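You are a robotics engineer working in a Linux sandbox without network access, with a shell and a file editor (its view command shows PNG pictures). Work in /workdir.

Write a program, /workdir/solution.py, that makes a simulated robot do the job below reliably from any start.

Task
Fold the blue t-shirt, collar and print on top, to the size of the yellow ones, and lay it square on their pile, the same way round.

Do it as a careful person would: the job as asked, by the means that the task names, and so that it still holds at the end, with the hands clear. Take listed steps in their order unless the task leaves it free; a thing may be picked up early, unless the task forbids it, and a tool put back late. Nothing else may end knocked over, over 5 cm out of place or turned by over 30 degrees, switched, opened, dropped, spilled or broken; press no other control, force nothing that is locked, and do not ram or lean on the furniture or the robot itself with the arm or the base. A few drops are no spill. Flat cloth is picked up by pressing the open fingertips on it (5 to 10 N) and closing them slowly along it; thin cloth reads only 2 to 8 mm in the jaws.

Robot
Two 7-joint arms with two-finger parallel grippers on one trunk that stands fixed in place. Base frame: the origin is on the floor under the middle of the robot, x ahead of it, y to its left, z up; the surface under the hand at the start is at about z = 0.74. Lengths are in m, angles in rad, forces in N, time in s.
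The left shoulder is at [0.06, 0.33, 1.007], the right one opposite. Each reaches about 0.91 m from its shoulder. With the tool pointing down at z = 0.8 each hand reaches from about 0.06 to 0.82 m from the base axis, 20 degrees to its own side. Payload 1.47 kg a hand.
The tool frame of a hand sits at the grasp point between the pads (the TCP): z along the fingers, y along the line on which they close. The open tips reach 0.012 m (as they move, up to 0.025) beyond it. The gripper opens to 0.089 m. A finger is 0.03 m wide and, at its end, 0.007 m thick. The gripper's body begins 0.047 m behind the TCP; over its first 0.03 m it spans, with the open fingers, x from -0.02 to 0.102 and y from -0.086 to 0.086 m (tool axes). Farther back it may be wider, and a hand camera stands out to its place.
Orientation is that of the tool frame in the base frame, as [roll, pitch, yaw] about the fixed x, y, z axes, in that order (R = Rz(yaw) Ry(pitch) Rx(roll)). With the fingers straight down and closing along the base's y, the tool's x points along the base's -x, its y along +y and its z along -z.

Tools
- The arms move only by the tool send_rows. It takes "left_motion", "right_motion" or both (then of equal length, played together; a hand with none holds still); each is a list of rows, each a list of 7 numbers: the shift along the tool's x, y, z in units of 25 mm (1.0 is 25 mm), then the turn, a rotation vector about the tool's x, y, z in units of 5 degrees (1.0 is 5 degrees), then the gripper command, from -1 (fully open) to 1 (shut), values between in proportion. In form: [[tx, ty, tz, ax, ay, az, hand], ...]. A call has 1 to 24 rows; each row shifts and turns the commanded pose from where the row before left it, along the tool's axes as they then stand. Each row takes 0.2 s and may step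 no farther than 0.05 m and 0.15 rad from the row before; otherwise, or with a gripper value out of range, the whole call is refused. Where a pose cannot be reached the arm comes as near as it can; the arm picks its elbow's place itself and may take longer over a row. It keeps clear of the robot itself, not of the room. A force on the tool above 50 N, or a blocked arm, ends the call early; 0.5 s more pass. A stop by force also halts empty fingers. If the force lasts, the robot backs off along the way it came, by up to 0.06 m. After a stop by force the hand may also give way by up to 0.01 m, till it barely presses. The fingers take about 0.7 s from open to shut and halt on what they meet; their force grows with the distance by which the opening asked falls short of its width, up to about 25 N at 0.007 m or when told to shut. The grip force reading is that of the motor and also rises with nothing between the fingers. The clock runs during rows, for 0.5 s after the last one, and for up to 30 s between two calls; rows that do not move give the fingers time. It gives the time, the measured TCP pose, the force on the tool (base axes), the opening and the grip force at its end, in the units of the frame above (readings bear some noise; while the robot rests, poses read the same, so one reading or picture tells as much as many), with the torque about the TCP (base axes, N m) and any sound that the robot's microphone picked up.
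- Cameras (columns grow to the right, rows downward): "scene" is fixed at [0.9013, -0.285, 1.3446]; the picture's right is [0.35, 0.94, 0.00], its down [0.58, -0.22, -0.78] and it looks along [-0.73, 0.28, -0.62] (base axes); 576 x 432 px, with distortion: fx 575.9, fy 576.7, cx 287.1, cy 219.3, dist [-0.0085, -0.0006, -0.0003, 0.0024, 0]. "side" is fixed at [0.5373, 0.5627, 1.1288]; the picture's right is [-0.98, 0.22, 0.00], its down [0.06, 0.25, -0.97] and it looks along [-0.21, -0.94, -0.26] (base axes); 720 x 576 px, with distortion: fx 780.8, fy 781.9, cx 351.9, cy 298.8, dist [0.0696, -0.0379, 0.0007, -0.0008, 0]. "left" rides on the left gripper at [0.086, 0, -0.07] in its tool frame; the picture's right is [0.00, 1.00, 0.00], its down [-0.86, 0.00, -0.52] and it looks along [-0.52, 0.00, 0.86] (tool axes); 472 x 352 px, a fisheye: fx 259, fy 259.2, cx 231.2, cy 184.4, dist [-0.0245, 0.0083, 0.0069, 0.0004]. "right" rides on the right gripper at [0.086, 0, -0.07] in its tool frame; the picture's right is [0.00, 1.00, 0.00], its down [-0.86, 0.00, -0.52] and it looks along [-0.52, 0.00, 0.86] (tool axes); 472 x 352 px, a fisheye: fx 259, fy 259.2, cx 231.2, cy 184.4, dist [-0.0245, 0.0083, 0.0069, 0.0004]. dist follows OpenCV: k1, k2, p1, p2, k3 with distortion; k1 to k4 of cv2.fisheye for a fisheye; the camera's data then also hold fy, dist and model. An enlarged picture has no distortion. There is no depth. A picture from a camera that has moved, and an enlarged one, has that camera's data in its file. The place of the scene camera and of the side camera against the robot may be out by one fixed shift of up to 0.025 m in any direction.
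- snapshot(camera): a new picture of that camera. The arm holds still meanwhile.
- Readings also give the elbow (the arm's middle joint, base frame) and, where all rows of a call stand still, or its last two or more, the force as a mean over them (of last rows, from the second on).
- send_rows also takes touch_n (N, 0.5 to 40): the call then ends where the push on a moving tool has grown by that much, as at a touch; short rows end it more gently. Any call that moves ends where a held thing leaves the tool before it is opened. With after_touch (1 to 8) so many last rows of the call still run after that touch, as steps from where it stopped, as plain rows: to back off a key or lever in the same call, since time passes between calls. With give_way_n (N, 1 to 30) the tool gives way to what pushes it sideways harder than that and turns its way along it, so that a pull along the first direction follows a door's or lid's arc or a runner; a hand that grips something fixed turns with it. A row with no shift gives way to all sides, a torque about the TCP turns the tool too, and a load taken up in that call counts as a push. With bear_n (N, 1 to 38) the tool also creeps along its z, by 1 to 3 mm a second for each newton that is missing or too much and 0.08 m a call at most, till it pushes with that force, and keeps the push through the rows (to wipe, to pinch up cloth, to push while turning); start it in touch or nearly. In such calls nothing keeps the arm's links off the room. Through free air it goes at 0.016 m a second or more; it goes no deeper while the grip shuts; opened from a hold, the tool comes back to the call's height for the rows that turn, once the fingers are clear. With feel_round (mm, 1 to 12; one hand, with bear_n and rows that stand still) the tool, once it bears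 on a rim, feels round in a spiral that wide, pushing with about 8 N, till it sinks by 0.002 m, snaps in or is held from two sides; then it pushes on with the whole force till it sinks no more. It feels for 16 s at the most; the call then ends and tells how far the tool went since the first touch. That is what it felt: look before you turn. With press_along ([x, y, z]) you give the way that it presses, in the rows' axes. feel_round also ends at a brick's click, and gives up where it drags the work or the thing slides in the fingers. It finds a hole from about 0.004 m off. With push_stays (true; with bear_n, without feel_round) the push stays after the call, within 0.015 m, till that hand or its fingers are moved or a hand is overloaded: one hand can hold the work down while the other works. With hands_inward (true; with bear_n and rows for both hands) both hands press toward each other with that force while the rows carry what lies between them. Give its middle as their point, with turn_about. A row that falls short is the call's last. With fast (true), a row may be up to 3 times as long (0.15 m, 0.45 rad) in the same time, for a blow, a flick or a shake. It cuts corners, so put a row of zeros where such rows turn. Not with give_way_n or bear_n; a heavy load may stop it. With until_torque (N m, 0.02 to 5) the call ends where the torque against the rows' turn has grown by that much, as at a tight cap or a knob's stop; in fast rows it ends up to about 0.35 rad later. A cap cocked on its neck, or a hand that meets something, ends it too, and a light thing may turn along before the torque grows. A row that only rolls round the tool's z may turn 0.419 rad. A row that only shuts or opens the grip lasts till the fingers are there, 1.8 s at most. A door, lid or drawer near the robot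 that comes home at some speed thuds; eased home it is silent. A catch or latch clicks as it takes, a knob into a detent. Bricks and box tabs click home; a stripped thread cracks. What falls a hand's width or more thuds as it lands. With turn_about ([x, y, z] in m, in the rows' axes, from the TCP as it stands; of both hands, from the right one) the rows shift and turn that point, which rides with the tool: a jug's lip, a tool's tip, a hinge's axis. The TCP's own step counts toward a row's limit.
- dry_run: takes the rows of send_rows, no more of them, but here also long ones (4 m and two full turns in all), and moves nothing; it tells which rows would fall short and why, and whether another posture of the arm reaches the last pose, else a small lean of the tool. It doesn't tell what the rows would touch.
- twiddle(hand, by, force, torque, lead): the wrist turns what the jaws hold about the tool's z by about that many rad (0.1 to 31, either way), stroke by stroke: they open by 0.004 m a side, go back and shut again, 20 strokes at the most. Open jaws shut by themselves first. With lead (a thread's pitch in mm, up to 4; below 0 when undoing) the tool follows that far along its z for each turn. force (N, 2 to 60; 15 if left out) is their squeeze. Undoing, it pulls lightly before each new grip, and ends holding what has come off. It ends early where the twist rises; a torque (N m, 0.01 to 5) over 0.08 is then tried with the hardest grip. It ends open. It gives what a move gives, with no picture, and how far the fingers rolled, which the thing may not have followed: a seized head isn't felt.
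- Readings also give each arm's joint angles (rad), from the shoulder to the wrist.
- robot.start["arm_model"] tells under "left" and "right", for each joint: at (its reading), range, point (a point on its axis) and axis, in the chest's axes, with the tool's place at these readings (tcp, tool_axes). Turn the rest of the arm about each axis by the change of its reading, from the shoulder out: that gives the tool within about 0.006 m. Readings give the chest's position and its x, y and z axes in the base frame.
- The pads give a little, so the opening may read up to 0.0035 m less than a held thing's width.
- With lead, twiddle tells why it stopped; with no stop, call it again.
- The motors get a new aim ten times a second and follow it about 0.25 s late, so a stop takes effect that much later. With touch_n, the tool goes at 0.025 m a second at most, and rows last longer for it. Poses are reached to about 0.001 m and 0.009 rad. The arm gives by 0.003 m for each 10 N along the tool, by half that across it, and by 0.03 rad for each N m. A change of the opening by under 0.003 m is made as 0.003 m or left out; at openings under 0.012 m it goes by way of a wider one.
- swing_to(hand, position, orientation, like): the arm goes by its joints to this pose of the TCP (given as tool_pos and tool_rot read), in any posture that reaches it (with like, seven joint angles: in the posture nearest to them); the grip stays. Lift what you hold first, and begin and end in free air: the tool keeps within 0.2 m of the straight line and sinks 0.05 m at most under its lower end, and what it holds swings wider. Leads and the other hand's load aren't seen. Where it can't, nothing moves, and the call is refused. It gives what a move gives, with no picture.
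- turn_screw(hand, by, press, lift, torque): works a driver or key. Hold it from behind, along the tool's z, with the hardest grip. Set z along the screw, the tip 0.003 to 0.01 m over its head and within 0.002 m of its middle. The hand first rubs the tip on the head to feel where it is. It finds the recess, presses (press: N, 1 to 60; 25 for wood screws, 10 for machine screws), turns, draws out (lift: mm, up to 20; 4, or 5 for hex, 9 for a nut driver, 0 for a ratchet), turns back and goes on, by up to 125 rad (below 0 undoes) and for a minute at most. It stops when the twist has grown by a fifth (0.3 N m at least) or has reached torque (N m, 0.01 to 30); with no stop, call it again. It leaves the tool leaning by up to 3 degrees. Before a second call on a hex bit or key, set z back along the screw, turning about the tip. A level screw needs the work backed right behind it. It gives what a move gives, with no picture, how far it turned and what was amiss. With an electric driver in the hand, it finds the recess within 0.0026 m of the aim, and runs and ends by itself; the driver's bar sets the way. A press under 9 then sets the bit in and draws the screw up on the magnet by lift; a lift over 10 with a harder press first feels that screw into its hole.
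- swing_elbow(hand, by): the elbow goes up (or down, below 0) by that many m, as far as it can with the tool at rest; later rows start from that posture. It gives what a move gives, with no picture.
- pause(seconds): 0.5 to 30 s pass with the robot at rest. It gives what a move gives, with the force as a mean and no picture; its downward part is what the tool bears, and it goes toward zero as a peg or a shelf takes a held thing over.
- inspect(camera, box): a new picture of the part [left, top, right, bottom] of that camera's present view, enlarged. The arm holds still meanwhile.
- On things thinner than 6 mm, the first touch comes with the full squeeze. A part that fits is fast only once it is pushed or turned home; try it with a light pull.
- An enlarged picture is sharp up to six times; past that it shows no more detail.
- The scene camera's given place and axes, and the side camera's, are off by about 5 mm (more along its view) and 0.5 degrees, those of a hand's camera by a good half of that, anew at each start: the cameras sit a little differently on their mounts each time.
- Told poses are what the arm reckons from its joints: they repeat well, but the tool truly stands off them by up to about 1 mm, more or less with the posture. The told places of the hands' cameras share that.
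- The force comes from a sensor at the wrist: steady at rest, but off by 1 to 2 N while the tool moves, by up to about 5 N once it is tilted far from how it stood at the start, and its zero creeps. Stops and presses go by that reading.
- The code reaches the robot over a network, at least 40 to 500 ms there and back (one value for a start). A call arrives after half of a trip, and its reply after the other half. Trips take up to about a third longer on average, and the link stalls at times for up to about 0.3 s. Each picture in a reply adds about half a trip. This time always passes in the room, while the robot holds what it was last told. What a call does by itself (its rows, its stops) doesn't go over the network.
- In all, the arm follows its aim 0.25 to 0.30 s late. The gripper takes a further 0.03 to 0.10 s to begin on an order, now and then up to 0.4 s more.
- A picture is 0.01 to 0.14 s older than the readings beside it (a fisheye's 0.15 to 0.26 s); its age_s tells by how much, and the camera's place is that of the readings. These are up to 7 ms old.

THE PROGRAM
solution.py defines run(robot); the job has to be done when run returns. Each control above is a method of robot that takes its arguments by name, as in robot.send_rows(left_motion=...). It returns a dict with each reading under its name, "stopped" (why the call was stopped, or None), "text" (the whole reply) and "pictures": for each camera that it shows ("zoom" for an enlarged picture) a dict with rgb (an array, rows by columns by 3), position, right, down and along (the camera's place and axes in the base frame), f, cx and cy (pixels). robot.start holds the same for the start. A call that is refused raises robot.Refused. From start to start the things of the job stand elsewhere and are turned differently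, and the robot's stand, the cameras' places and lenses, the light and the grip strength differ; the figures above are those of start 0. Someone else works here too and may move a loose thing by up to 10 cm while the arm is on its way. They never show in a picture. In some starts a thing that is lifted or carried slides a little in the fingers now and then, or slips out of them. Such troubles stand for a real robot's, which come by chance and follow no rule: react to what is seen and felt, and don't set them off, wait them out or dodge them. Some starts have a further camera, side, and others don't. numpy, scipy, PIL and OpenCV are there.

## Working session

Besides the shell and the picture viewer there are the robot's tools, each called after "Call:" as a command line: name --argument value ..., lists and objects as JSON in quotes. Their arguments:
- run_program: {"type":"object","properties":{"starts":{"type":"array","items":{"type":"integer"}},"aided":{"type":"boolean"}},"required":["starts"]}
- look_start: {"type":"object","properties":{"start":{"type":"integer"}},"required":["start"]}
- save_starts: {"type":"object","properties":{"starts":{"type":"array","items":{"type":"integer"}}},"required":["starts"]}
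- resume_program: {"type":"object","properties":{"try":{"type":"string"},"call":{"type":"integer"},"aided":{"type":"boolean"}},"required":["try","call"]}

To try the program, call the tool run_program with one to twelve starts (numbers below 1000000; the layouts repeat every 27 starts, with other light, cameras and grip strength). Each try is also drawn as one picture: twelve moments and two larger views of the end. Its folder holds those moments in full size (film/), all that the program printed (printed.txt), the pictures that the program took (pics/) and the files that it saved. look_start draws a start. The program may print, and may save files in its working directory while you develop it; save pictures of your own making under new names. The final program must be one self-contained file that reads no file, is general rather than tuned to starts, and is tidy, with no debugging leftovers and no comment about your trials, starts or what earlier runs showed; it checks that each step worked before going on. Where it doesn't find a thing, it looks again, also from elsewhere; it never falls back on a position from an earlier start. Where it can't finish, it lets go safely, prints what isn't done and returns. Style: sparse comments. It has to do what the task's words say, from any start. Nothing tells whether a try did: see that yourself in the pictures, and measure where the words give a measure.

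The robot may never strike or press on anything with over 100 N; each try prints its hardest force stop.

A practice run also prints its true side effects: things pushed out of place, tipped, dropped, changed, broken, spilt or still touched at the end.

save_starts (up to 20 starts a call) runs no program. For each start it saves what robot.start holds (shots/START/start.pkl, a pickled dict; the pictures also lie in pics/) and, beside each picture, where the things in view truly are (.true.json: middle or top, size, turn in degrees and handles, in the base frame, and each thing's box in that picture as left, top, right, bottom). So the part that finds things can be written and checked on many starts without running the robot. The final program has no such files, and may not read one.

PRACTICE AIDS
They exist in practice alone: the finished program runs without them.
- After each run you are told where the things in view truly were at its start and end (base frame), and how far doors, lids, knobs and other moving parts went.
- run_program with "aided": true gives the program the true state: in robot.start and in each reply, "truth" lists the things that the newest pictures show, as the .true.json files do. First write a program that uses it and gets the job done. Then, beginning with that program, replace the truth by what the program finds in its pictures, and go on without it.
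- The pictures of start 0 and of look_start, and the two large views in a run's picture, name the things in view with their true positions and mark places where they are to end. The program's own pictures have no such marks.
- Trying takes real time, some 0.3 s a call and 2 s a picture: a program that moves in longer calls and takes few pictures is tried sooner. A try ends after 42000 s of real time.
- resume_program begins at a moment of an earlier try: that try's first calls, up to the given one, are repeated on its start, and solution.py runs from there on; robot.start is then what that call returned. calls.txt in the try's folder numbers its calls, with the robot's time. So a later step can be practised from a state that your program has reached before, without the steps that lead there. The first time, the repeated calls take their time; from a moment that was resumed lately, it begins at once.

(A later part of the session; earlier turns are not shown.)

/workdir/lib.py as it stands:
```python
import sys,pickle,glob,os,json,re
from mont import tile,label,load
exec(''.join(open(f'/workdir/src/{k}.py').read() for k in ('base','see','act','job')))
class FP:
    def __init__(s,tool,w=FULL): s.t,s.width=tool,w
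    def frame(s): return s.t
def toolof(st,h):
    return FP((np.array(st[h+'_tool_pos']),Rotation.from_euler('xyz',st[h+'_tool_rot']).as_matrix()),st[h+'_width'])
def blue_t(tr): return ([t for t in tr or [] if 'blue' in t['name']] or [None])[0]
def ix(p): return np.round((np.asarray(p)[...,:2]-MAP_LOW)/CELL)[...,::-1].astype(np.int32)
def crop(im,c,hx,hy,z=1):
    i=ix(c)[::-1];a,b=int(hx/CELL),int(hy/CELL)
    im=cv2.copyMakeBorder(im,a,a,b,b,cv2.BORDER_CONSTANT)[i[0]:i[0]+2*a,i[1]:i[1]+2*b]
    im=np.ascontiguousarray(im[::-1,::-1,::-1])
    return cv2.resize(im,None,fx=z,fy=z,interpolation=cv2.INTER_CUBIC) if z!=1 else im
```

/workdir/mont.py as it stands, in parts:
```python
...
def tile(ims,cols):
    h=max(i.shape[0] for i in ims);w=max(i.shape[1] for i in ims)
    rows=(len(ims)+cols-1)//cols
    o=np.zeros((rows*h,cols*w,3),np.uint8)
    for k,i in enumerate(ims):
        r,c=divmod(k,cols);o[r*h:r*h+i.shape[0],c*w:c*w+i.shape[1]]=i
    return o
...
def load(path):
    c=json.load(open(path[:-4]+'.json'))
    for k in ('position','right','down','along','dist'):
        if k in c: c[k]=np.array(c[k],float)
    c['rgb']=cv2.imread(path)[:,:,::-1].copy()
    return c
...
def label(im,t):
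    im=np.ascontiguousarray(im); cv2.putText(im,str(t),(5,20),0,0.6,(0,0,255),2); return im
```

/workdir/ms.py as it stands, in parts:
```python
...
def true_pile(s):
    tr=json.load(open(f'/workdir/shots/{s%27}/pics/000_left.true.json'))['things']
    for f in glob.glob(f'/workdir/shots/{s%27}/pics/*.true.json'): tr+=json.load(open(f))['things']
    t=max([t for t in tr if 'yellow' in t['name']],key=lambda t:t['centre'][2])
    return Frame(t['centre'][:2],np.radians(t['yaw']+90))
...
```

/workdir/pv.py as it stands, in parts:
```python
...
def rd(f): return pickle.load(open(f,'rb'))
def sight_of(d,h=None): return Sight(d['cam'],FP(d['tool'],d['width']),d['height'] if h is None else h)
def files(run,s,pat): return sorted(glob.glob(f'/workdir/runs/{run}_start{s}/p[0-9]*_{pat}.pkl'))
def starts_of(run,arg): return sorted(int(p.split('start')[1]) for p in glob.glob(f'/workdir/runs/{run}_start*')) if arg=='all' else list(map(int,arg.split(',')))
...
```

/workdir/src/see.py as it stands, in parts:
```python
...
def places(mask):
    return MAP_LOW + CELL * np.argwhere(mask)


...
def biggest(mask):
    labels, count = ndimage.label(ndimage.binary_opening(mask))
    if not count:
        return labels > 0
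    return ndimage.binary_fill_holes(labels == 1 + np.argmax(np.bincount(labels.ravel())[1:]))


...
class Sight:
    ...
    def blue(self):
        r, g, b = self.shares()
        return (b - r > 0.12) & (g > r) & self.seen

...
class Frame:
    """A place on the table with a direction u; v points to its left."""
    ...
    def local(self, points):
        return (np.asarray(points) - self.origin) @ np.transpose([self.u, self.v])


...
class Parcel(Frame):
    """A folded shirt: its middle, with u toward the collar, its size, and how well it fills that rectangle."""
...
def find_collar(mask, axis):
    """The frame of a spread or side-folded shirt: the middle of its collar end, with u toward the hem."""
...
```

View /workdir/runs/017_start134/film.png

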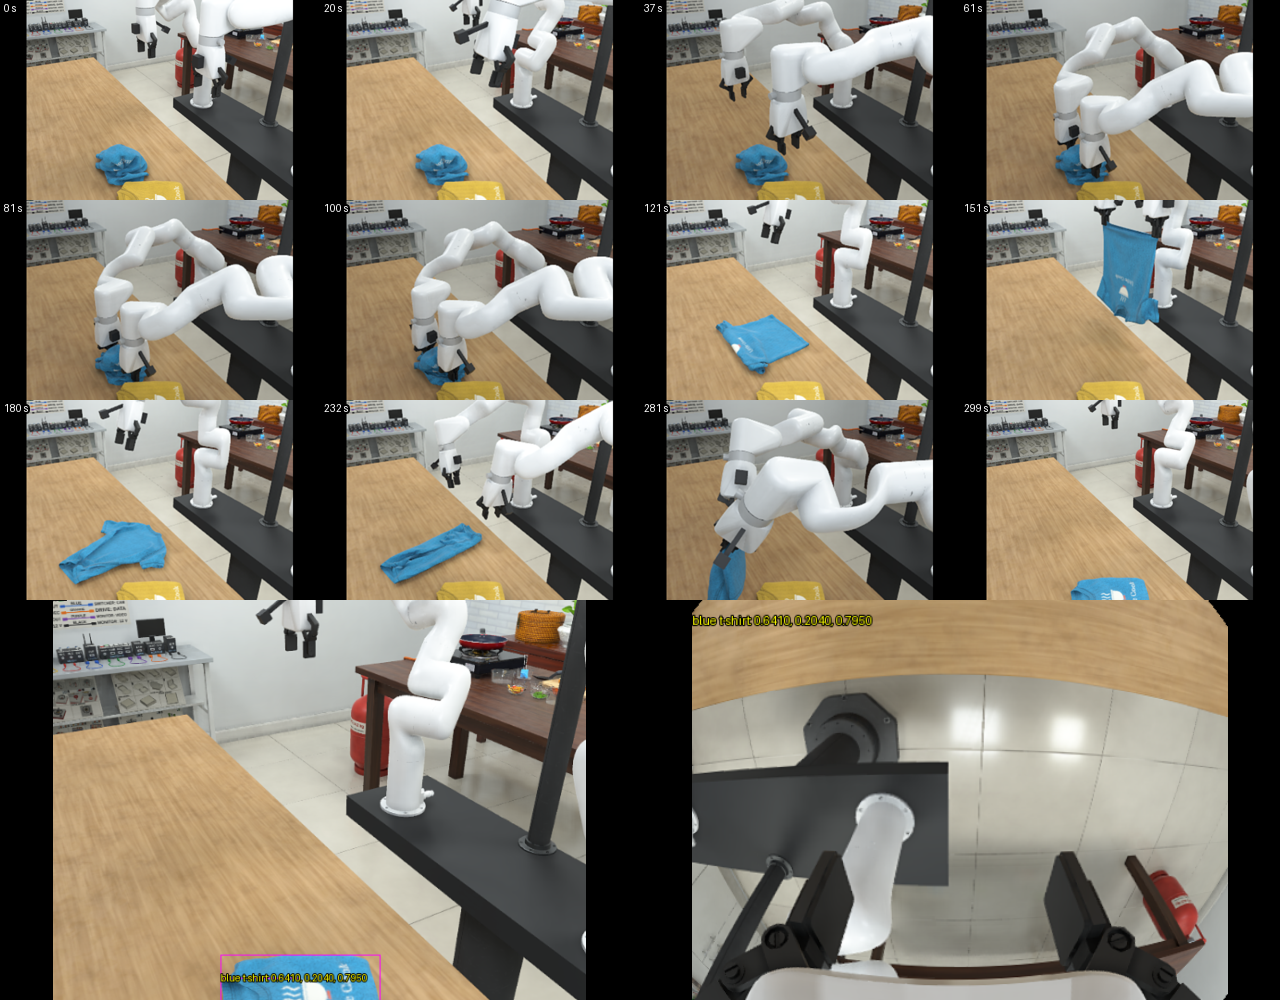

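```bash
cd /workdir && grep -n -E "send_\[6\]|PINCH|FOUND|PILE|CHECK|swing|short|stall" runs/017_start134/log.txt | cut -c1-260 | head -50; tail -22 runs/017_start134/log.txt | cut -c1-260
```

```text
3:  2 survey swing[0] t=6.7 real=1 L 0.300 0.470 1.175 w0.0887 F1 q0.0,-0.6,-2.6 | R 0.440 -0.300 1.183 w0.0887 F0 q0.7,-0.7,0.4 
4:  3 survey swing[0] t=8.2 real=1 L 0.299 0.470 1.175 w0.0887 F0 q0.0,-0.6,-2.6 | R 0.441 -0.300 1.183 w0.0887 F0 q0.1,-0.6,0.1 
7:  7 survey swing[0] t=15.9 real=1 L 0.441 0.301 1.182 w0.0887 F1 q0.1,-0.6,0.1 | R 0.300 -0.469 1.174 w0.0887 F0 q-0.0,-0.6,-0.3 
11:FOUND yellow 3 [0.643 0.18 ] 
12: 13 measure_pile send_[6] t=23.2 real=1 L 0.587 0.021 1.185 w0.0887 F1 q0.5,0.4,0.6 | R 0.300 -0.530 1.175 w0.0887 F1 q-0.1,-0.5,-0.5 
13: 14 measure_pile swing[0] t=24.7 real=1 L 0.587 0.020 1.184 w0.0887 F1 q0.5,0.4,0.6 | R 0.301 -0.530 1.175 w0.0887 F0 q-0.7,-0.5,-0.7 
15:PILE [0.645 0.183] -29.1 [0.229 0.191] height 0.0348
17: 18 spread swing[0] t=31.1 real=1 L 0.299 0.497 1.176 w0.0887 F0 q-0.6,-0.6,-0.6 | R 0.599 -0.055 1.184 w0.0887 F0 q-0.0,0.4,0.7 
19:FOUND blue 4 [ 0.654 -0.04 ] {'name': 'blue t-shirt', 'centre': [0.654, -0.04, 0.772], 'corners': [[0.579, 0.044, 0.744], [0.655, -0.167, 0.748], [0.73, -0.118, 0.742], [0.625, 0.078, 0.743]], 'top_z': 0.851, 'own_corners': [[0.579, -0.015, 0.741], [0.649, 
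24: 27 lay_by_ends send_[6] t=43.2 real=38 L 0.633 0.055 0.790 w0.0000 F0 q0.0,0.9,2.5 | R 0.660 -0.134 0.788 w0.0000 F0 q-0.1,0.8,2.0 
26:PINCH lay_by_ends False {'l': ([0.632, 0.054], 279, [0.0, 0.0], 0.04), 'r': ([0.66, -0.134], -261, [0.0, 0.0], 0.04)} gap 0.053
29:FOUND blue 7 [ 0.654 -0.041] {'name': 'blue t-shirt', 'centre': [0.654, -0.04, 0.772], 'corners': [[0.579, 0.044, 0.744], [0.656, -0.167, 0.749], [0.73, -0.118, 0.742], [0.625, 0.078, 0.743]], 'top_z': 0.851, 'own_corners': [[0.579, -0.015, 0.741], [0.649, 
34: 38 lay_by_ends send_[6] t=60.8 real=37 L 0.632 0.048 0.790 w0.0000 F0 q0.0,0.9,2.5 | R 0.661 -0.130 0.783 w0.0000 F1 q-0.1,0.8,2.0 
36:PINCH lay_by_ends False {'l': ([0.631, 0.048], 280, [0.0, 0.0], 0.04), 'r': ([0.661, -0.13], -260, [0.0, 0.0], 0.04)} gap 0.046
39:FOUND blue 10 [ 0.654 -0.04 ] {'name': 'blue t-shirt', 'centre': [0.654, -0.04, 0.771], 'corners': [[0.579, 0.044, 0.744], [0.594, -0.127, 0.748], [0.731, -0.118, 0.742], [0.706, 0.033, 0.744]], 'top_z': 0.85, 'own_corners': [[0.579, -0.015, 0.741], [0.649,
44: 49 lay_by_ends send_[6] t=80.8 real=69 L 0.633 0.046 0.769 w0.0000 F7 q0.0,0.9,2.5 | R 0.664 -0.126 0.767 w0.0000 F7 q-0.0,0.9,2.0 
46:PINCH lay_by_ends False {'l': ([0.634, 0.046], 279, [0.0, 0.0], 0.04), 'r': ([0.662, -0.126], -261, [0.0, 0.0], 0.04)} gap 0.039
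49:FOUND blue 13 [ 0.657 -0.041] {'name': 'blue t-shirt', 'centre': [0.658, -0.04, 0.77], 'corners': [[0.578, 0.04, 0.744], [0.605, -0.136, 0.746], [0.741, -0.114, 0.742], [0.656, 0.062, 0.745]], 'top_z': 0.846, 'own_corners': [[0.579, -0.015, 0.741], [0.649, 
54: 60 lay_by_ends send_[6] t=99.8 real=122 L 0.638 0.038 0.770 w0.0055 F7 q0.1,0.9,2.6 | R 0.678 -0.119 0.768 w0.0061 F7 q-0.0,0.9,1.9 
55:PINCH lay_by_ends True {'l': ([0.637, 0.039], 283, [0.0, 0.0], 0.0055), 'r': ([0.675, -0.121], -257, [0.0, 0.0], 0.0061)} gap 0.027
61: 66 spread swing[0] t=120.9 real=2 L 0.301 0.470 1.174 w0.0397 F0 q-0.6,-0.6,1.0 | R 0.514 -0.230 1.185 w0.0887 F0 q0.5,-0.2,0.3 
63:FOUND blue 16 [ 0.584 -0.22 ] {'name': 'blue t-shirt', 'centre': [0.619, -0.21, 0.748], 'corners': [[0.42, -0.078, 0.742], [0.463, -0.384, 0.75], [0.737, -0.408, 0.743], [0.663, -0.002, 0.749]], 'top_z': 0.773, 'own_corners': [[0.42, -0.078, 0.742], [0.463,
69: 76 lay_by_hem send_[6] t=141.5 real=103 L 0.434 -0.083 0.766 w0.0023 F8 q0.6,0.6,-1.2 | R 0.473 -0.367 0.767 w0.0041 F7 q0.4,0.2,-2.8 
70:PINCH lay_by_hem True {'l': ([0.431, -0.081], 53, [0.0, 0.0], 0.0023), 'r': ([0.471, -0.369], -37, [0.0, 0.0], 0.0041)} gap 0.111
72: 78 lay_by_hem send_[6] t=147.2 real=17 L 0.552 -0.001 1.236 w0.0023 F2 q0.5,0.4,-0.8 | R 0.610 -0.313 1.238 w0.0041 F2 q0.4,0.4,-1.8 ["stopped in row 4 (right hand): the force on the tool changed by as much as was asked; the commanded pose now lies on the 
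81: 87 fold_sides swing[0] t=178.6 real=2 L 0.299 0.470 1.176 w0.0348 F0 q-0.5,-0.6,0.4 | R 0.568 -0.152 1.186 w0.0887 F0 q0.9,0.0,0.4 
82: 88 fold_sides swing[0] t=180.1 real=1 L 0.299 0.470 1.176 w0.0348 F0 q-0.5,-0.6,0.4 | R 0.568 -0.152 1.186 w0.0887 F0 q0.5,0.0,0.4 
84:FOUND blue 19 [ 0.64  -0.173] {'name': 'blue t-shirt', 'centre': [0.624, -0.155, 0.747], 'corners': [[0.413, -0.156, 0.742], [0.599, -0.392, 0.745], [0.862, -0.165, 0.745], [0.513, 0.036, 0.747]], 'top_z': 0.769, 'own_corners': [[0.813, -0.115, 0.755], [0.8
88: 96 fold_sides send_[6] t=195.0 real=106 L 0.300 0.470 1.175 w0.0348 F0 q-0.5,-0.6,0.4 | R 0.605 -0.371 0.767 w0.0041 F6 q0.1,0.5,-0.4 
89:PINCH fold_sides True {'r': ([0.602, -0.373], -167, [0.0, 0.0], 0.0041)} gap 0.464
96:FOUND blue 21 [ 0.639 -0.11 ] {'name': 'blue t-shirt', 'centre': [0.615, -0.128, 0.748], 'corners': [[0.455, -0.04, 0.745], [0.427, -0.256, 0.742], [0.859, -0.153, 0.746], [0.827, -0.032, 0.749]], 'top_z': 0.774, 'own_corners': [[0.814, -0.113, 0.753], [0.8
100:110 fold_sides send_[6] t=216.9 real=33 L 0.300 0.577 1.175 w0.0348 F0 q-0.6,-0.4,0.2 | R 0.521 0.028 0.767 w0.0023 F7 q0.7,0.6,0.4 
101:PINCH fold_sides True {'r': ([0.518, 0.027], -166, [0.0, 0.0], 0.0023)} gap 0.316
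106:FOUND blue 23 [ 0.639 -0.145] {'name': 'blue t-shirt', 'centre': [0.617, -0.151, 0.749], 'corners': [[0.424, -0.129, 0.747], [0.427, -0.256, 0.742], [0.859, -0.153, 0.747], [0.829, -0.035, 0.752]], 'top_z': 0.78, 'own_corners': [[0.814, -0.11, 0.749], [0.8
110:122 fold_in_half send_[6] t=243.3 real=155 L 0.445 -0.129 0.769 w0.0041 F8 q0.2,0.7,2.7 | R 0.457 -0.247 0.770 w0.0052 F7 q0.2,0.2,0.7 
111:PINCH fold_in_half True {'l': ([0.444, -0.129], 264, [0.06, -0.23], 0.0041), 'r': ([0.453, -0.246], -236, [-0.06, 0.23], 0.0052)} gap 0.046
116:FOUND yellow 26 [0.647 0.192] 
117:PILE [0.651 0.195] -26.6 [0.227 0.188] height 0.0348
119:129 stack swing[0] t=263.2 real=1 L 0.300 0.470 1.174 w0.0447 F1 q-0.5,-0.6,1.0 | R 0.671 -0.121 1.184 w0.0887 F0 q0.4,0.5,0.3 
121:FOUND blue 27 [ 0.767 -0.115] {'name': 'blue t-shirt', 'centre': [0.75, -0.119, 0.755], 'corners': [[0.632, -0.066, 0.756], [0.672, -0.223, 0.757], [0.886, -0.157, 0.742], [0.836, -0.018, 0.759]], 'top_z': 0.783, 'own_corners': [[0.782, -0.119, 0.745], [0.
122:CHECK [0.242 0.178] [0.227 0.188] 0.84 True False
126:138 carry_over send_[6] t=275.8 real=63 L 0.650 -0.083 0.772 w0.0075 F8 q0.3,1.0,2.3 | R 0.676 -0.198 0.775 w0.0087 F7 q0.3,0.8,0.9 
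127:PINCH carry_over True {'l': ([0.649, -0.085], 270, [0.06, -0.23], 0.0075), 'r': ([0.674, -0.194], -240, [-0.06, 0.23], 0.0087)} gap 0.042
133:FOUND blue 31 [0.65  0.203] {'name': 'blue t-shirt', 'centre': [0.641, 0.204, 0.795], 'corners': [[0.518, 0.169, 0.795], [0.71, 0.072, 0.789], [0.772, 0.249, 0.785], [0.585, 0.318, 0.801]], 'top_z': 0.817, 'own_corners': [[0.676, 0.191, 0.789], [0.657, 0.1
134:CHECK [0.239 0.199] [0.227 0.188] 0.87 True True
125 measure_pile send_[22] t=257.7 real=4 L 0.300 0.721 1.171 w0.0447 F0 q-1.3,-0.0,0.4 | R 0.580 0.173 1.183 w0.0887 F1 q0.9,0.6,0.9 
126 measure_pile pause[0] t=258.8 real=1 L 0.300 0.721 1.171 w0.0447 F0 q-1.3,-0.0,0.4 | R 0.580 0.173 1.183 w0.0887 F1 q0.9,0.6,0.9 
FOUND yellow 26 [0.647 0.192] 
PILE [0.651 0.195] -26.6 [0.227 0.188] height 0.0348
128 stack send_[9] t=261.6 real=2 L 0.300 0.470 1.174 w0.0447 F1 q-1.3,-0.7,0.6 | R 0.671 -0.121 1.184 w0.0887 F1 q0.4,0.5,0.3 
129 stack swing[0] t=263.2 real=1 L 0.300 0.470 1.174 w0.0447 F1 q-0.5,-0.6,1.0 | R 0.671 -0.121 1.184 w0.0887 F0 q0.4,0.5,0.3 
130 stack pause[0] t=264.4 real=1 L 0.300 0.470 1.175 w0.0447 F0 q-0.5,-0.6,0.9 | R 0.671 -0.121 1.184 w0.0887 F1 q0.4,0.5,0.3 
FOUND blue 27 [ 0.767 -0.115] {'name': 'blue t-shirt', 'centre': [0.75, -0.119, 0.755], 'corners': [[0.632, -0.066, 0.756], [0.672, -0.223, 0.757], [0.886, -0.157, 0.742], [0.836, -0.018, 0.759]], 'top_z': 0.783, 'own_corners': [[0.782, -0.119, 0.745], [0.767,
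CHECK [0.242 0.178] [0.227 0.188] 0.84 True False
133 carry_over send_[14] t=269.0 real=3 L 0.647 0.021 0.945 w0.0508 F1 q0.0,0.6,2.1 | R 0.675 -0.300 0.944 w0.0496 F0 q0.1,0.6,0.9 
134 carry_over send_[4] t=271.2 real=1 L 0.647 -0.081 0.843 w0.0508 F1 q0.3,0.9,2.3 | R 0.676 -0.201 0.845 w0.0496 F1 q0.3,0.7,1.0 
137 carry_over send_[3] t=272.8 real=10 L 0.648 -0.080 0.777 w0.0508 F1 q0.3,1.0,2.3 | R 0.676 -0.200 0.777 w0.0496 F1 q0.2,0.8,0.9 
138 carry_over send_[6] t=275.8 real=63 L 0.650 -0.083 0.772 w0.0075 F8 q0.3,1.0,2.3 | R 0.676 -0.198 0.775 w0.0087 F7 q0.3,0.8,0.9 
PINCH carry_over True {'l': ([0.649, -0.085], 270, [0.06, -0.23], 0.0075), 'r': ([0.674, -0.194], -240, [-0.06, 0.23], 0.0087)} gap 0.042
139 carry_over send_[23] t=281.2 real=86 L 0.804 0.192 1.056 w0.0072 F2 q-0.3,0.9,1.0 | R 0.749 0.069 1.057 w0.0081 F3 q0.5,0.9,2.1 
141 carry_over send_[18] t=285.7 real=73 L 0.594 0.293 0.816 w0.0072 F8 q-0.7,0.6,1.0 | R 0.537 0.183 0.817 w0.0081 F9 q1.0,0.8,2.4 
142 carry_over send_[7] t=288.5 real=24 L 0.584 0.297 0.931 w0.0499 F1 q-0.8,0.4,1.0 | R 0.526 0.188 0.929 w0.0505 F0 q1.0,0.7,2.4 
143 stack send_[17] t=292.5 real=3 L 0.299 0.722 1.172 w0.0499 F0 q-1.3,0.0,-0.2 | R 0.588 0.189 1.181 w0.0887 F1 q0.9,0.6,0.8 
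144 stack pause[0] t=293.6 real=1 L 0.299 0.722 1.173 w0.0499 F0 q-1.3,0.0,-0.2 | R 0.588 0.189 1.181 w0.0887 F0 q0.9,0.6,0.8 
FOUND blue 31 [0.65  0.203] {'name': 'blue t-shirt', 'centre': [0.641, 0.204, 0.795], 'corners': [[0.518, 0.169, 0.795], [0.71, 0.072, 0.789], [0.772, 0.249, 0.785], [0.585, 0.318, 0.801]], 'top_z': 0.817, 'own_corners': [[0.676, 0.191, 0.789], [0.657, 0.175, 
CHECK [0.239 0.199] [0.227 0.188] 0.87 True True
147 do send_[18] t=298.4 real=3 L 0.299 0.470 1.173 w0.0499 F0 q-1.2,-0.7,0.0 | R 0.303 -0.472 1.173 w0.0887 F1 q0.5,-0.8,-0.1 
```

```bash
cd /workdir && cat > sd.py <<'EOF'
# sd.py RUN starts : crops of the last scene/side pictures round the pile
from pv import *
from ms import true_pile
run=sys.argv[1];ims=[]
for s in starts_of(run,sys.argv[2]):
    T=true_pile(s)
    for name in ('side','scene'):
        fs=sorted(glob.glob(f'runs/{run}_start{s}/pics/*_{name}.png'))
        if len(fs)<2: continue
        im=cv2.imread(fs[-1]);c=json.load(open(fs[-1][:-3]+'json'))
        d=np.array([*T.origin,0.79])-c['position'];x,y,z=(d@np.array(c[k]) for k in ('right','down','along'))
        f=c.get('f',c.get('fx'));u,v=c['cx']+f*x/z,c['cy']+f*y/z;r=f*0.17/z
        if z<0 or not (0<u<im.shape[1] and 0<v<im.shape[0]): continue
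        k=180/r;M=np.array([[k,0,180-k*u],[0,k,130-k*v]])
        ims.append(label(cv2.warpAffine(im,M,(360,260),flags=cv2.INTER_CUBIC),'%d %s'%(s,name)))
cv2.imwrite('v/a.png',tile(ims,4))
EOF
python sd.py 017 all
```

```text
(no output)
```

View /workdir/v/a.png

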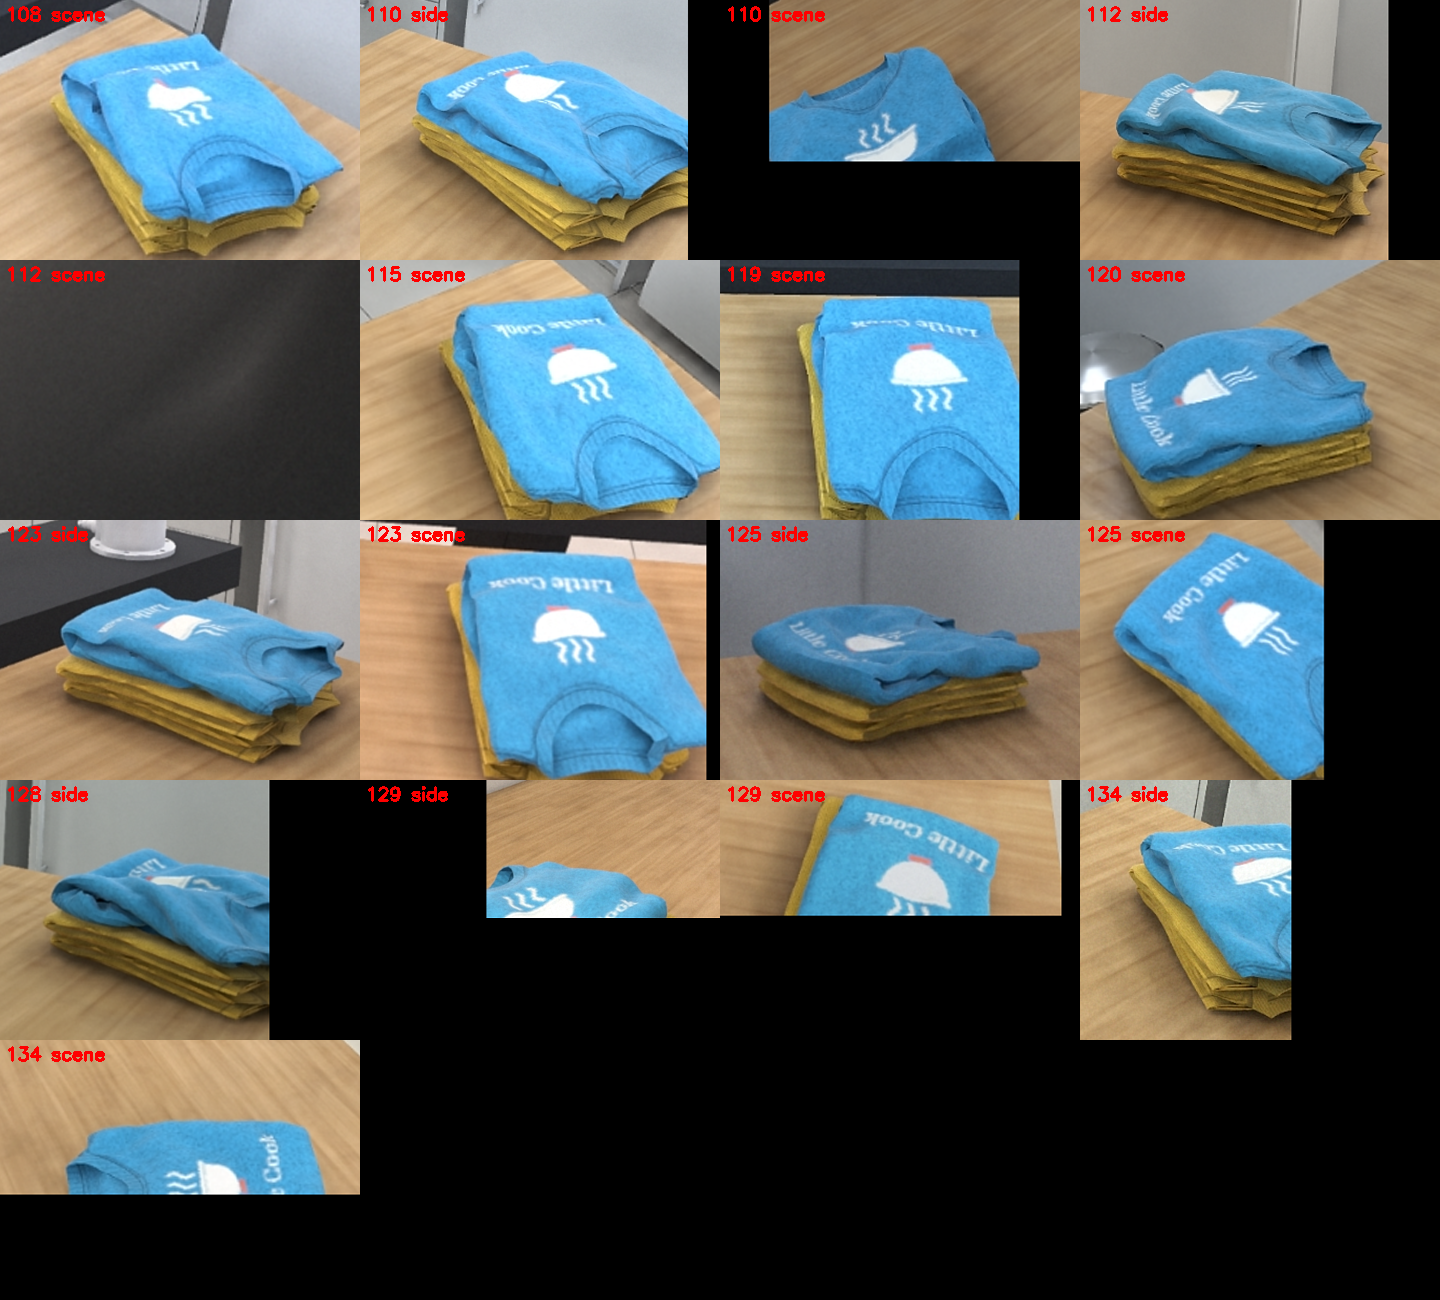

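```bash
cd /workdir && sed -n 19,26p runs/017_start134/log.txt | cut -c1-420; sed -n 40,45p runs/017_start134/log.txt | cut -c1-300; python - <<'EOF'
import json,glob
from pv import *
t=json.load(open('/workdir/shots/134/pics/000_left.true.json'))['things']
for x in t: print(x)
print(rd(files('017',134,'stack_blue')[-1])['truth'])
EOF
```

```text
FOUND blue 4 [ 0.654 -0.04 ] {'name': 'blue t-shirt', 'centre': [0.654, -0.04, 0.772], 'corners': [[0.579, 0.044, 0.744], [0.655, -0.167, 0.748], [0.73, -0.118, 0.742], [0.625, 0.078, 0.743]], 'top_z': 0.851, 'own_corners': [[0.579, -0.015, 0.741], [0.649, -0.034, 0.741], [0.664, -0.15, 0.741], [0.631, 0.052, 0.741]], 'lies_open': 0.21, 'neck': [0.724, -0.092, 0.745]}
ROOM [ 0.69 -0.23] 0
 22 lay_by_ends send_[15] t=37.2 real=3 L 0.631 0.156 0.977 w0.0397 F1 q-0.2,0.5,2.2 | R 0.660 -0.234 0.979 w0.0397 F1 q-0.3,0.5,1.8 
 23 lay_by_ends send_[4] t=38.6 real=1 L 0.632 0.054 0.879 w0.0397 F1 q-0.0,0.8,2.4 | R 0.661 -0.135 0.880 w0.0397 F1 q-0.1,0.7,2.0 
 26 lay_by_ends send_[3] t=41.0 real=1 L 0.633 0.055 0.808 w0.0397 F0 q-0.0,0.8,2.5 | R 0.660 -0.134 0.807 w0.0397 F0 q-0.1,0.8,2.0 
 27 lay_by_ends send_[6] t=43.2 real=38 L 0.633 0.055 0.790 w0.0000 F0 q0.0,0.9,2.5 | R 0.660 -0.134 0.788 w0.0000 F0 q-0.1,0.8,2.0 
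 28 lay_by_ends send_[7] t=45.4 real=46 L 0.633 0.054 0.911 w0.0400 F0 q-0.0,0.7,2.4 | R 0.659 -0.134 0.908 w0.0400 F0 q-0.1,0.7,1.9 
PINCH lay_by_ends False {'l': ([0.632, 0.054], 279, [0.0, 0.0], 0.04), 'r': ([0.66, -0.134], -261, [0.0, 0.0], 0.04)} gap 0.053
ROOM [ 0.69 -0.23] 0
 44 lay_by_ends send_[14] t=72.5 real=3 L 0.634 0.144 0.979 w0.0400 F1 q-0.2,0.6,2.3 | R 0.664 -0.228 0.981 w0.0400 F0 q-0.2,0.6,1.7 
 45 lay_by_ends send_[4] t=74.8 real=2 L 0.634 0.049 0.882 w0.0400 F1 q0.0,0.8,2.4 | R 0.662 -0.126 0.879 w0.0400 F0 q-0.1,0.7,1.9 
 48 lay_by_ends send_[3] t=76.4 real=7 L 0.632 0.046 0.806 w0.0400 F0 q0.0,0.9,2.5 | R 0.662 -0.127 0.807 w0.0400 F0 q-0.1,0.8,2.0 
 49 lay_by_ends send_[6] t=80.8 real=69 L 0.633 0.046 0.769 w0.0000 F7 q0.0,0.9,2.5 | R 0.664 -0.126 0.767 w0.0000 F7 q-0.0,0.9,2.0 
 50 lay_by_ends send_[7] t=83.0 real=37 L 0.633 0.046 0.884 w0.0400 F0 q0.0,0.8,2.4 | R 0.663 -0.126 0.882 w0.0400 F0 q-0.0,0.7,1.9 
{'name': 'blue t-shirt', 'centre': [0.654, -0.04, 0.772], 'corners': [[0.579, 0.044, 0.744], [0.655, -0.167, 0.748], [0.73, -0.118, 0.742], [0.625, 0.078, 0.743]], 'top_z': 0.851, 'own_corners': [[0.579, -0.015, 0.741], [0.649, -0.034, 0.741], [0.664, -0.15, 0.741], [0.631, 0.052, 0.741]], 'lies_open': 0.21, 'neck': [0.724, -0.092, 0.745], 'box': [115, 197, 226, 286]}
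{'name': 'folded yellow t-shirt', 'centre': [0.644, 0.185, 0.771], 'size': [0.189, 0.229, 0.021], 'yaw': -118.0, 'tilt': 0, 'foot_top_z': [0.761, 0.782], 'box': [219, 182, 341, 279]}
{'name': 'folded yellow t-shirt', 'centre': [0.653, 0.189, 0.75], 'size': [0.189, 0.229, 0.021], 'yaw': -120.0, 'tilt': 0, 'foot_top_z': [0.738, 0.762], 'box': [219, 179, 328, 247]}
[{'name': 'blue t-shirt', 'centre': [0.641, 0.204, 0.795], 'corners': [[0.518, 0.169, 0.795], [0.71, 0.072, 0.789], [0.772, 0.249, 0.785], [0.585, 0.318, 0.801]], 'top_z': 0.817, 'own_corners': [[0.676, 0.191, 0.789], [0.657, 0.175, 0.787], [0.716, 0.219, 0.793], [0.705, 0.161, 0.782]], 'lies_open': 0.29, 'neck': [0.756, 0.146, 0.782]}, {'name': 'folded yellow t-shirt', 'centre': [0.646, 0.186, 0.771], 'size': [0.189, 0.229, 0.021], 'yaw': -117.0, 'tilt': 0, 'foot_top_z': [0.761, 0.782]}, {'name': 'folded yellow t-shirt', 'centre': [0.653, 0.189, 0.75], 'size': [0.189, 0.229, 0.021], 'yaw': -120.0, 'tilt': 0, 'foot_top_z': [0.738, 0.762]}]
```

```bash
cd /workdir && python pv.py 017 134,108,115,117,123,128 spread_blue 0 0.16 0.16 3 0.0008; grep -h -B2 "PINCH lay_by_ends" runs/01[2457]_*/log.txt | grep "send_\[6\]" | awk '{print $9,$10,$11,$17,$18,$19}' | column -c 200
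```

```text
bash: column: command not found
```

```bash
cd /workdir && cat > tr.py <<'EOF'
# tr.py RUN: true corners of the blue shirt at the end, in the true top yellow's frame (aided runs)
from pv import *
for run in sys.argv[1:]:
  R=[]
  for s in starts_of(run,'all'):
    fs=files(run,s,'*_blue')
    tr=rd(fs[-1])['truth']
    if not tr: continue
    b=blue_t(tr);ys=[t for t in tr if 'yellow' in t['name']]
    if not ys:
        from ms import true_pile;T=true_pile(s)
    else:
        y=max(ys,key=lambda t:t['centre'][2]);T=Frame(y['centre'][:2],np.radians(y['yaw']+90))
        if y['centre'][2]<0.76:
            from ms import true_pile;T=true_pile(s)
    L=T.local(np.array(b['corners'])[:,:2]);c=[L[np.argmax(L@d)] for d in ([1,1],[1,-1],[-1,-1],[-1,1])]
    n=T.local(b['neck'][:2]);m=T.local(b['centre'][:2])
    Vv=eval([l for l in open(f'runs/{run}_start{s}/log.txt') if l.startswith('VAR')][0][4:])
    row=np.r_[np.ravel(c),n,m,b['top_z']-0.782]*1000;R.append(row)
    print('%s %3d(%2d) FL %4d %4d FR %4d %4d NR %4d %4d NL %4d %4d neck %4d %3d mid %3d %3d thick %2d'%(run,s,s%27,*row),' wtop %3d wfold %3d'%(row[1]-row[3],row[7]-row[5]),'toe',Vv.get('toe'))
  print('        mean FL %4d %4d FR %4d %4d NR %4d %4d NL %4d %4d neck %4d %3d mid %3d %3d thick %2d'%tuple(np.mean(R,0)))
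EOF
python tr.py 015 017
```

```text
015  82( 1) FL   86  107 FR   92  -84 NR -103  -77 NL -101   87 neck  104  -2 mid -10   4 thick 35  wtop 191 wfold 165 toe 0.0
015  84( 3) FL   98   69 FR   89  -82 NR -110  -63 NL -100   87 neck  105  -2 mid -14   8 thick 42  wtop 151 wfold 150 toe 0.0
015  85( 4) FL   96   87 FR   93  -79 NR  -90  -82 NL  -95   87 neck  101  -1 mid  -8   4 thick 39  wtop 167 wfold 170 toe 0.3
015  87( 6) FL   90   94 FR  100  -80 NR  -99  -83 NL  -95   96 neck  109   7 mid -12   6 thick 41  wtop 175 wfold 180 toe 0.0
015  89( 8) FL   94  103 FR   79  -99 NR  -95  -76 NL -104   95 neck   99   9 mid  -9   7 thick 40  wtop 203 wfold 172 toe 0.3
015  91(10) FL   92   86 FR   99  -73 NR -116  -86 NL -108   94 neck   88  -3 mid -22   7 thick 41  wtop 160 wfold 181 toe 0.3
015  94(13) FL   81   97 FR   79 -112 NR -113  -79 NL -101   95 neck  105  -1 mid -15  -1 thick 33  wtop 210 wfold 174 toe 0.0
015  97(16) FL   93  101 FR  101  -77 NR -108  -77 NL -112   73 neck  108   5 mid -16   3 thick 39  wtop 179 wfold 151 toe 0.3
015  99(18) FL   96   95 FR   96  -73 NR -108  -93 NL -113   95 neck  107   5 mid -20   4 thick 31  wtop 169 wfold 188 toe 0.3
015 100(19) FL  107   91 FR  108  -75 NR -107  -75 NL -102   99 neck  117   0 mid  -9   7 thick 32  wtop 167 wfold 174 toe 0.3
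015 105(24) FL   83   91 FR   96  -76 NR -107  -72 NL -106   81 neck   91 -12 mid -16   4 thick 39  wtop 167 wfold 154 toe 0.3
015 106(25) FL   90   99 FR  105  -57 NR -100  -76 NL -106   88 neck  104   8 mid -16  11 thick 37  wtop 156 wfold 164 toe 0.3
        mean FL   92   93 FR   95  -81 NR -105  -78 NL -104   90 neck  103   1 mid -14   5 thick 38
017 108( 0) FL  100  100 FR   97  -86 NR -107  -72 NL -103   95 neck  108 -11 mid -11   7 thick 38  wtop 186 wfold 167 toe 0.18
017 110( 2) FL   84   91 FR  100  -72 NR  -96  -83 NL -106   75 neck  104   4 mid -11   1 thick 38  wtop 163 wfold 159 toe 0.28
017 112( 4) FL   90   76 FR   89  -91 NR -102  -74 NL -106   73 neck   98  -4 mid -11   1 thick 39  wtop 168 wfold 148 toe 0.18
017 115( 7) FL   90  119 FR  102  -80 NR -108  -67 NL -104   86 neck  120  11 mid  -9   6 thick 36  wtop 200 wfold 153 toe 0.28
017 117( 9) FL   90  106 FR   91  -91 NR -104  -78 NL -101   96 neck  113  -2 mid -15   4 thick 39  wtop 197 wfold 174 toe 0.18
017 119(11) FL   98   97 FR   98  -78 NR -102  -69 NL -107   89 neck  110   4 mid -12   8 thick 37  wtop 176 wfold 159 toe 0.28
017 120(12) FL   87  102 FR   98  -85 NR -107  -76 NL  -96   83 neck  107   2 mid -10   3 thick 41  wtop 187 wfold 160 toe 0.18
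017 123(15) FL  101  105 FR  100  -85 NR -106  -67 NL  -99   89 neck  113  -1 mid  -8   6 thick 33  wtop 191 wfold 157 toe 0.28
017 125(17) FL  104   89 FR   90 -103 NR -106  -95 NL -102   82 neck  114  -4 mid -11   0 thick 36  wtop 193 wfold 177 toe 0.18
017 128(20) FL  106   83 FR   86 -101 NR -102  -70 NL  -94   93 neck  112  -8 mid  -5   4 thick 44  wtop 185 wfold 164 toe 0.28
017 129(21) FL  103   80 FR   97  -74 NR -101  -58 NL -102   83 neck  107  10 mid  -8   7 thick 37  wtop 155 wfold 142 toe 0.18
017 134(26) FL   83  113 FR  108  -72 NR -106  -73 NL -114   89 neck  116  14 mid -12  13 thick 34  wtop 185 wfold 163 toe 0.28
        mean FL   95   97 FR   96  -85 NR -104  -73 NL -103   86 neck  110   1 mid -10   5 thick 38
```

```bash
cd /workdir && cat > t10.py <<'EOF'
from pv import *
def w(L,u):
    p=L[abs(L[:,0]-u)<0.006,1];return 1000*np.ptp(p)+2
R=[]
for run in sys.argv[1:]:
  for s in starts_of(run,'all'):
    log=open(f'runs/{run}_start{s}/log.txt').read().split('\n')
    Vv=eval([l for l in log if l.startswith('VAR')][0][4:])
    ang=np.radians(float([l for l in log if l.startswith('ROOM')][-1].split()[-1]))
    fs=files(run,s,'fold_sides_blue');gs=files(run,s,'stack_blue')+files(run,s,'do_blue')
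    if len(gs)<2: continue
    S=sight_of(rd(fs[-1]),0.008);m=biggest(S.blue());F,_=find_collar(m,ang);L=F.local(places(m))
    S=sight_of(rd(gs[0]),0.016);P=Parcel(S,biggest(S.blue()));b=P.local(P.motif.mean(0))[0]+P.size[0]/2
    T=sight_of(rd(gs[1]),0.05);Q=Parcel(T,biggest(T.blue()));M=Q.local(Q.points)
    toe=Vv.get('toe',0);narrow=Vv.get('corner',0.02)>0.04
    R.append([int(run),s,w(L,0.04),w(L,0.12),w(L,0.22),w(L,.4),1000*b,toe,narrow,w(M,0.07),w(M,0),w(M,-0.085),1000*Q.size[1],Q.fill])
R=np.array(R,float);np.set_printoptions(suppress=True,linewidth=200,precision=2)
print(len(R))
X=np.c_[np.ones(len(R)),R[:,2]-150,R[:,3]-R[:,2],R[:,4]-R[:,3],R[:,5]-135,R[:,6]-95,R[:,7]-.25,R[:,8]-1]
print('           const s04 s12-s04 s22-s12 hem bowl toe narrow')
for j,n in zip(range(9,14),('top','mid','fold','size','fill')):
    y=R[:,j]*(100 if n=='fill' else 1);c=np.linalg.lstsq(X,y,rcond=None)[0];r=X@c-y;sd=np.sqrt(r@r/(len(y)-X.shape[1]))
    print(n,c,'res %.1f'%sd);print('   +-',sd*np.sqrt(np.diag(np.linalg.inv(X.T@X))))
EOF
python t10.py 012 014 015 017
```

```text
47
           const s04 s12-s04 s22-s12 hem bowl toe narrow
top [180.17   0.94   0.83   0.21  -0.05   0.03 -36.     4.59] res 13.0
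   +- [ 4.61  0.25  0.39  0.32  0.21  0.26 17.37  5.42]
mid [183.53   0.63   0.76   0.57   0.25  -0.11 -12.08   0.51] res 11.3
   +- [ 4.02  0.22  0.34  0.28  0.18  0.23 15.14  4.72]
fold [169.79   0.96   0.86   1.03   0.12   0.25  -8.84  -0.52] res 9.2
   +- [ 3.28  0.18  0.28  0.23  0.15  0.18 12.36  3.86]
size [188.51   0.83   0.71   0.57   0.25   0.02 -23.22  -1.24] res 10.9
   +- [ 3.87  0.21  0.33  0.27  0.18  0.22 14.58  4.55]
fill [88.9   0.02  0.01  0.06 -0.05 -0.    2.9   1.2 ] res 1.9
   +- [0.69 0.04 0.06 0.05 0.03 0.04 2.58 0.81]
```

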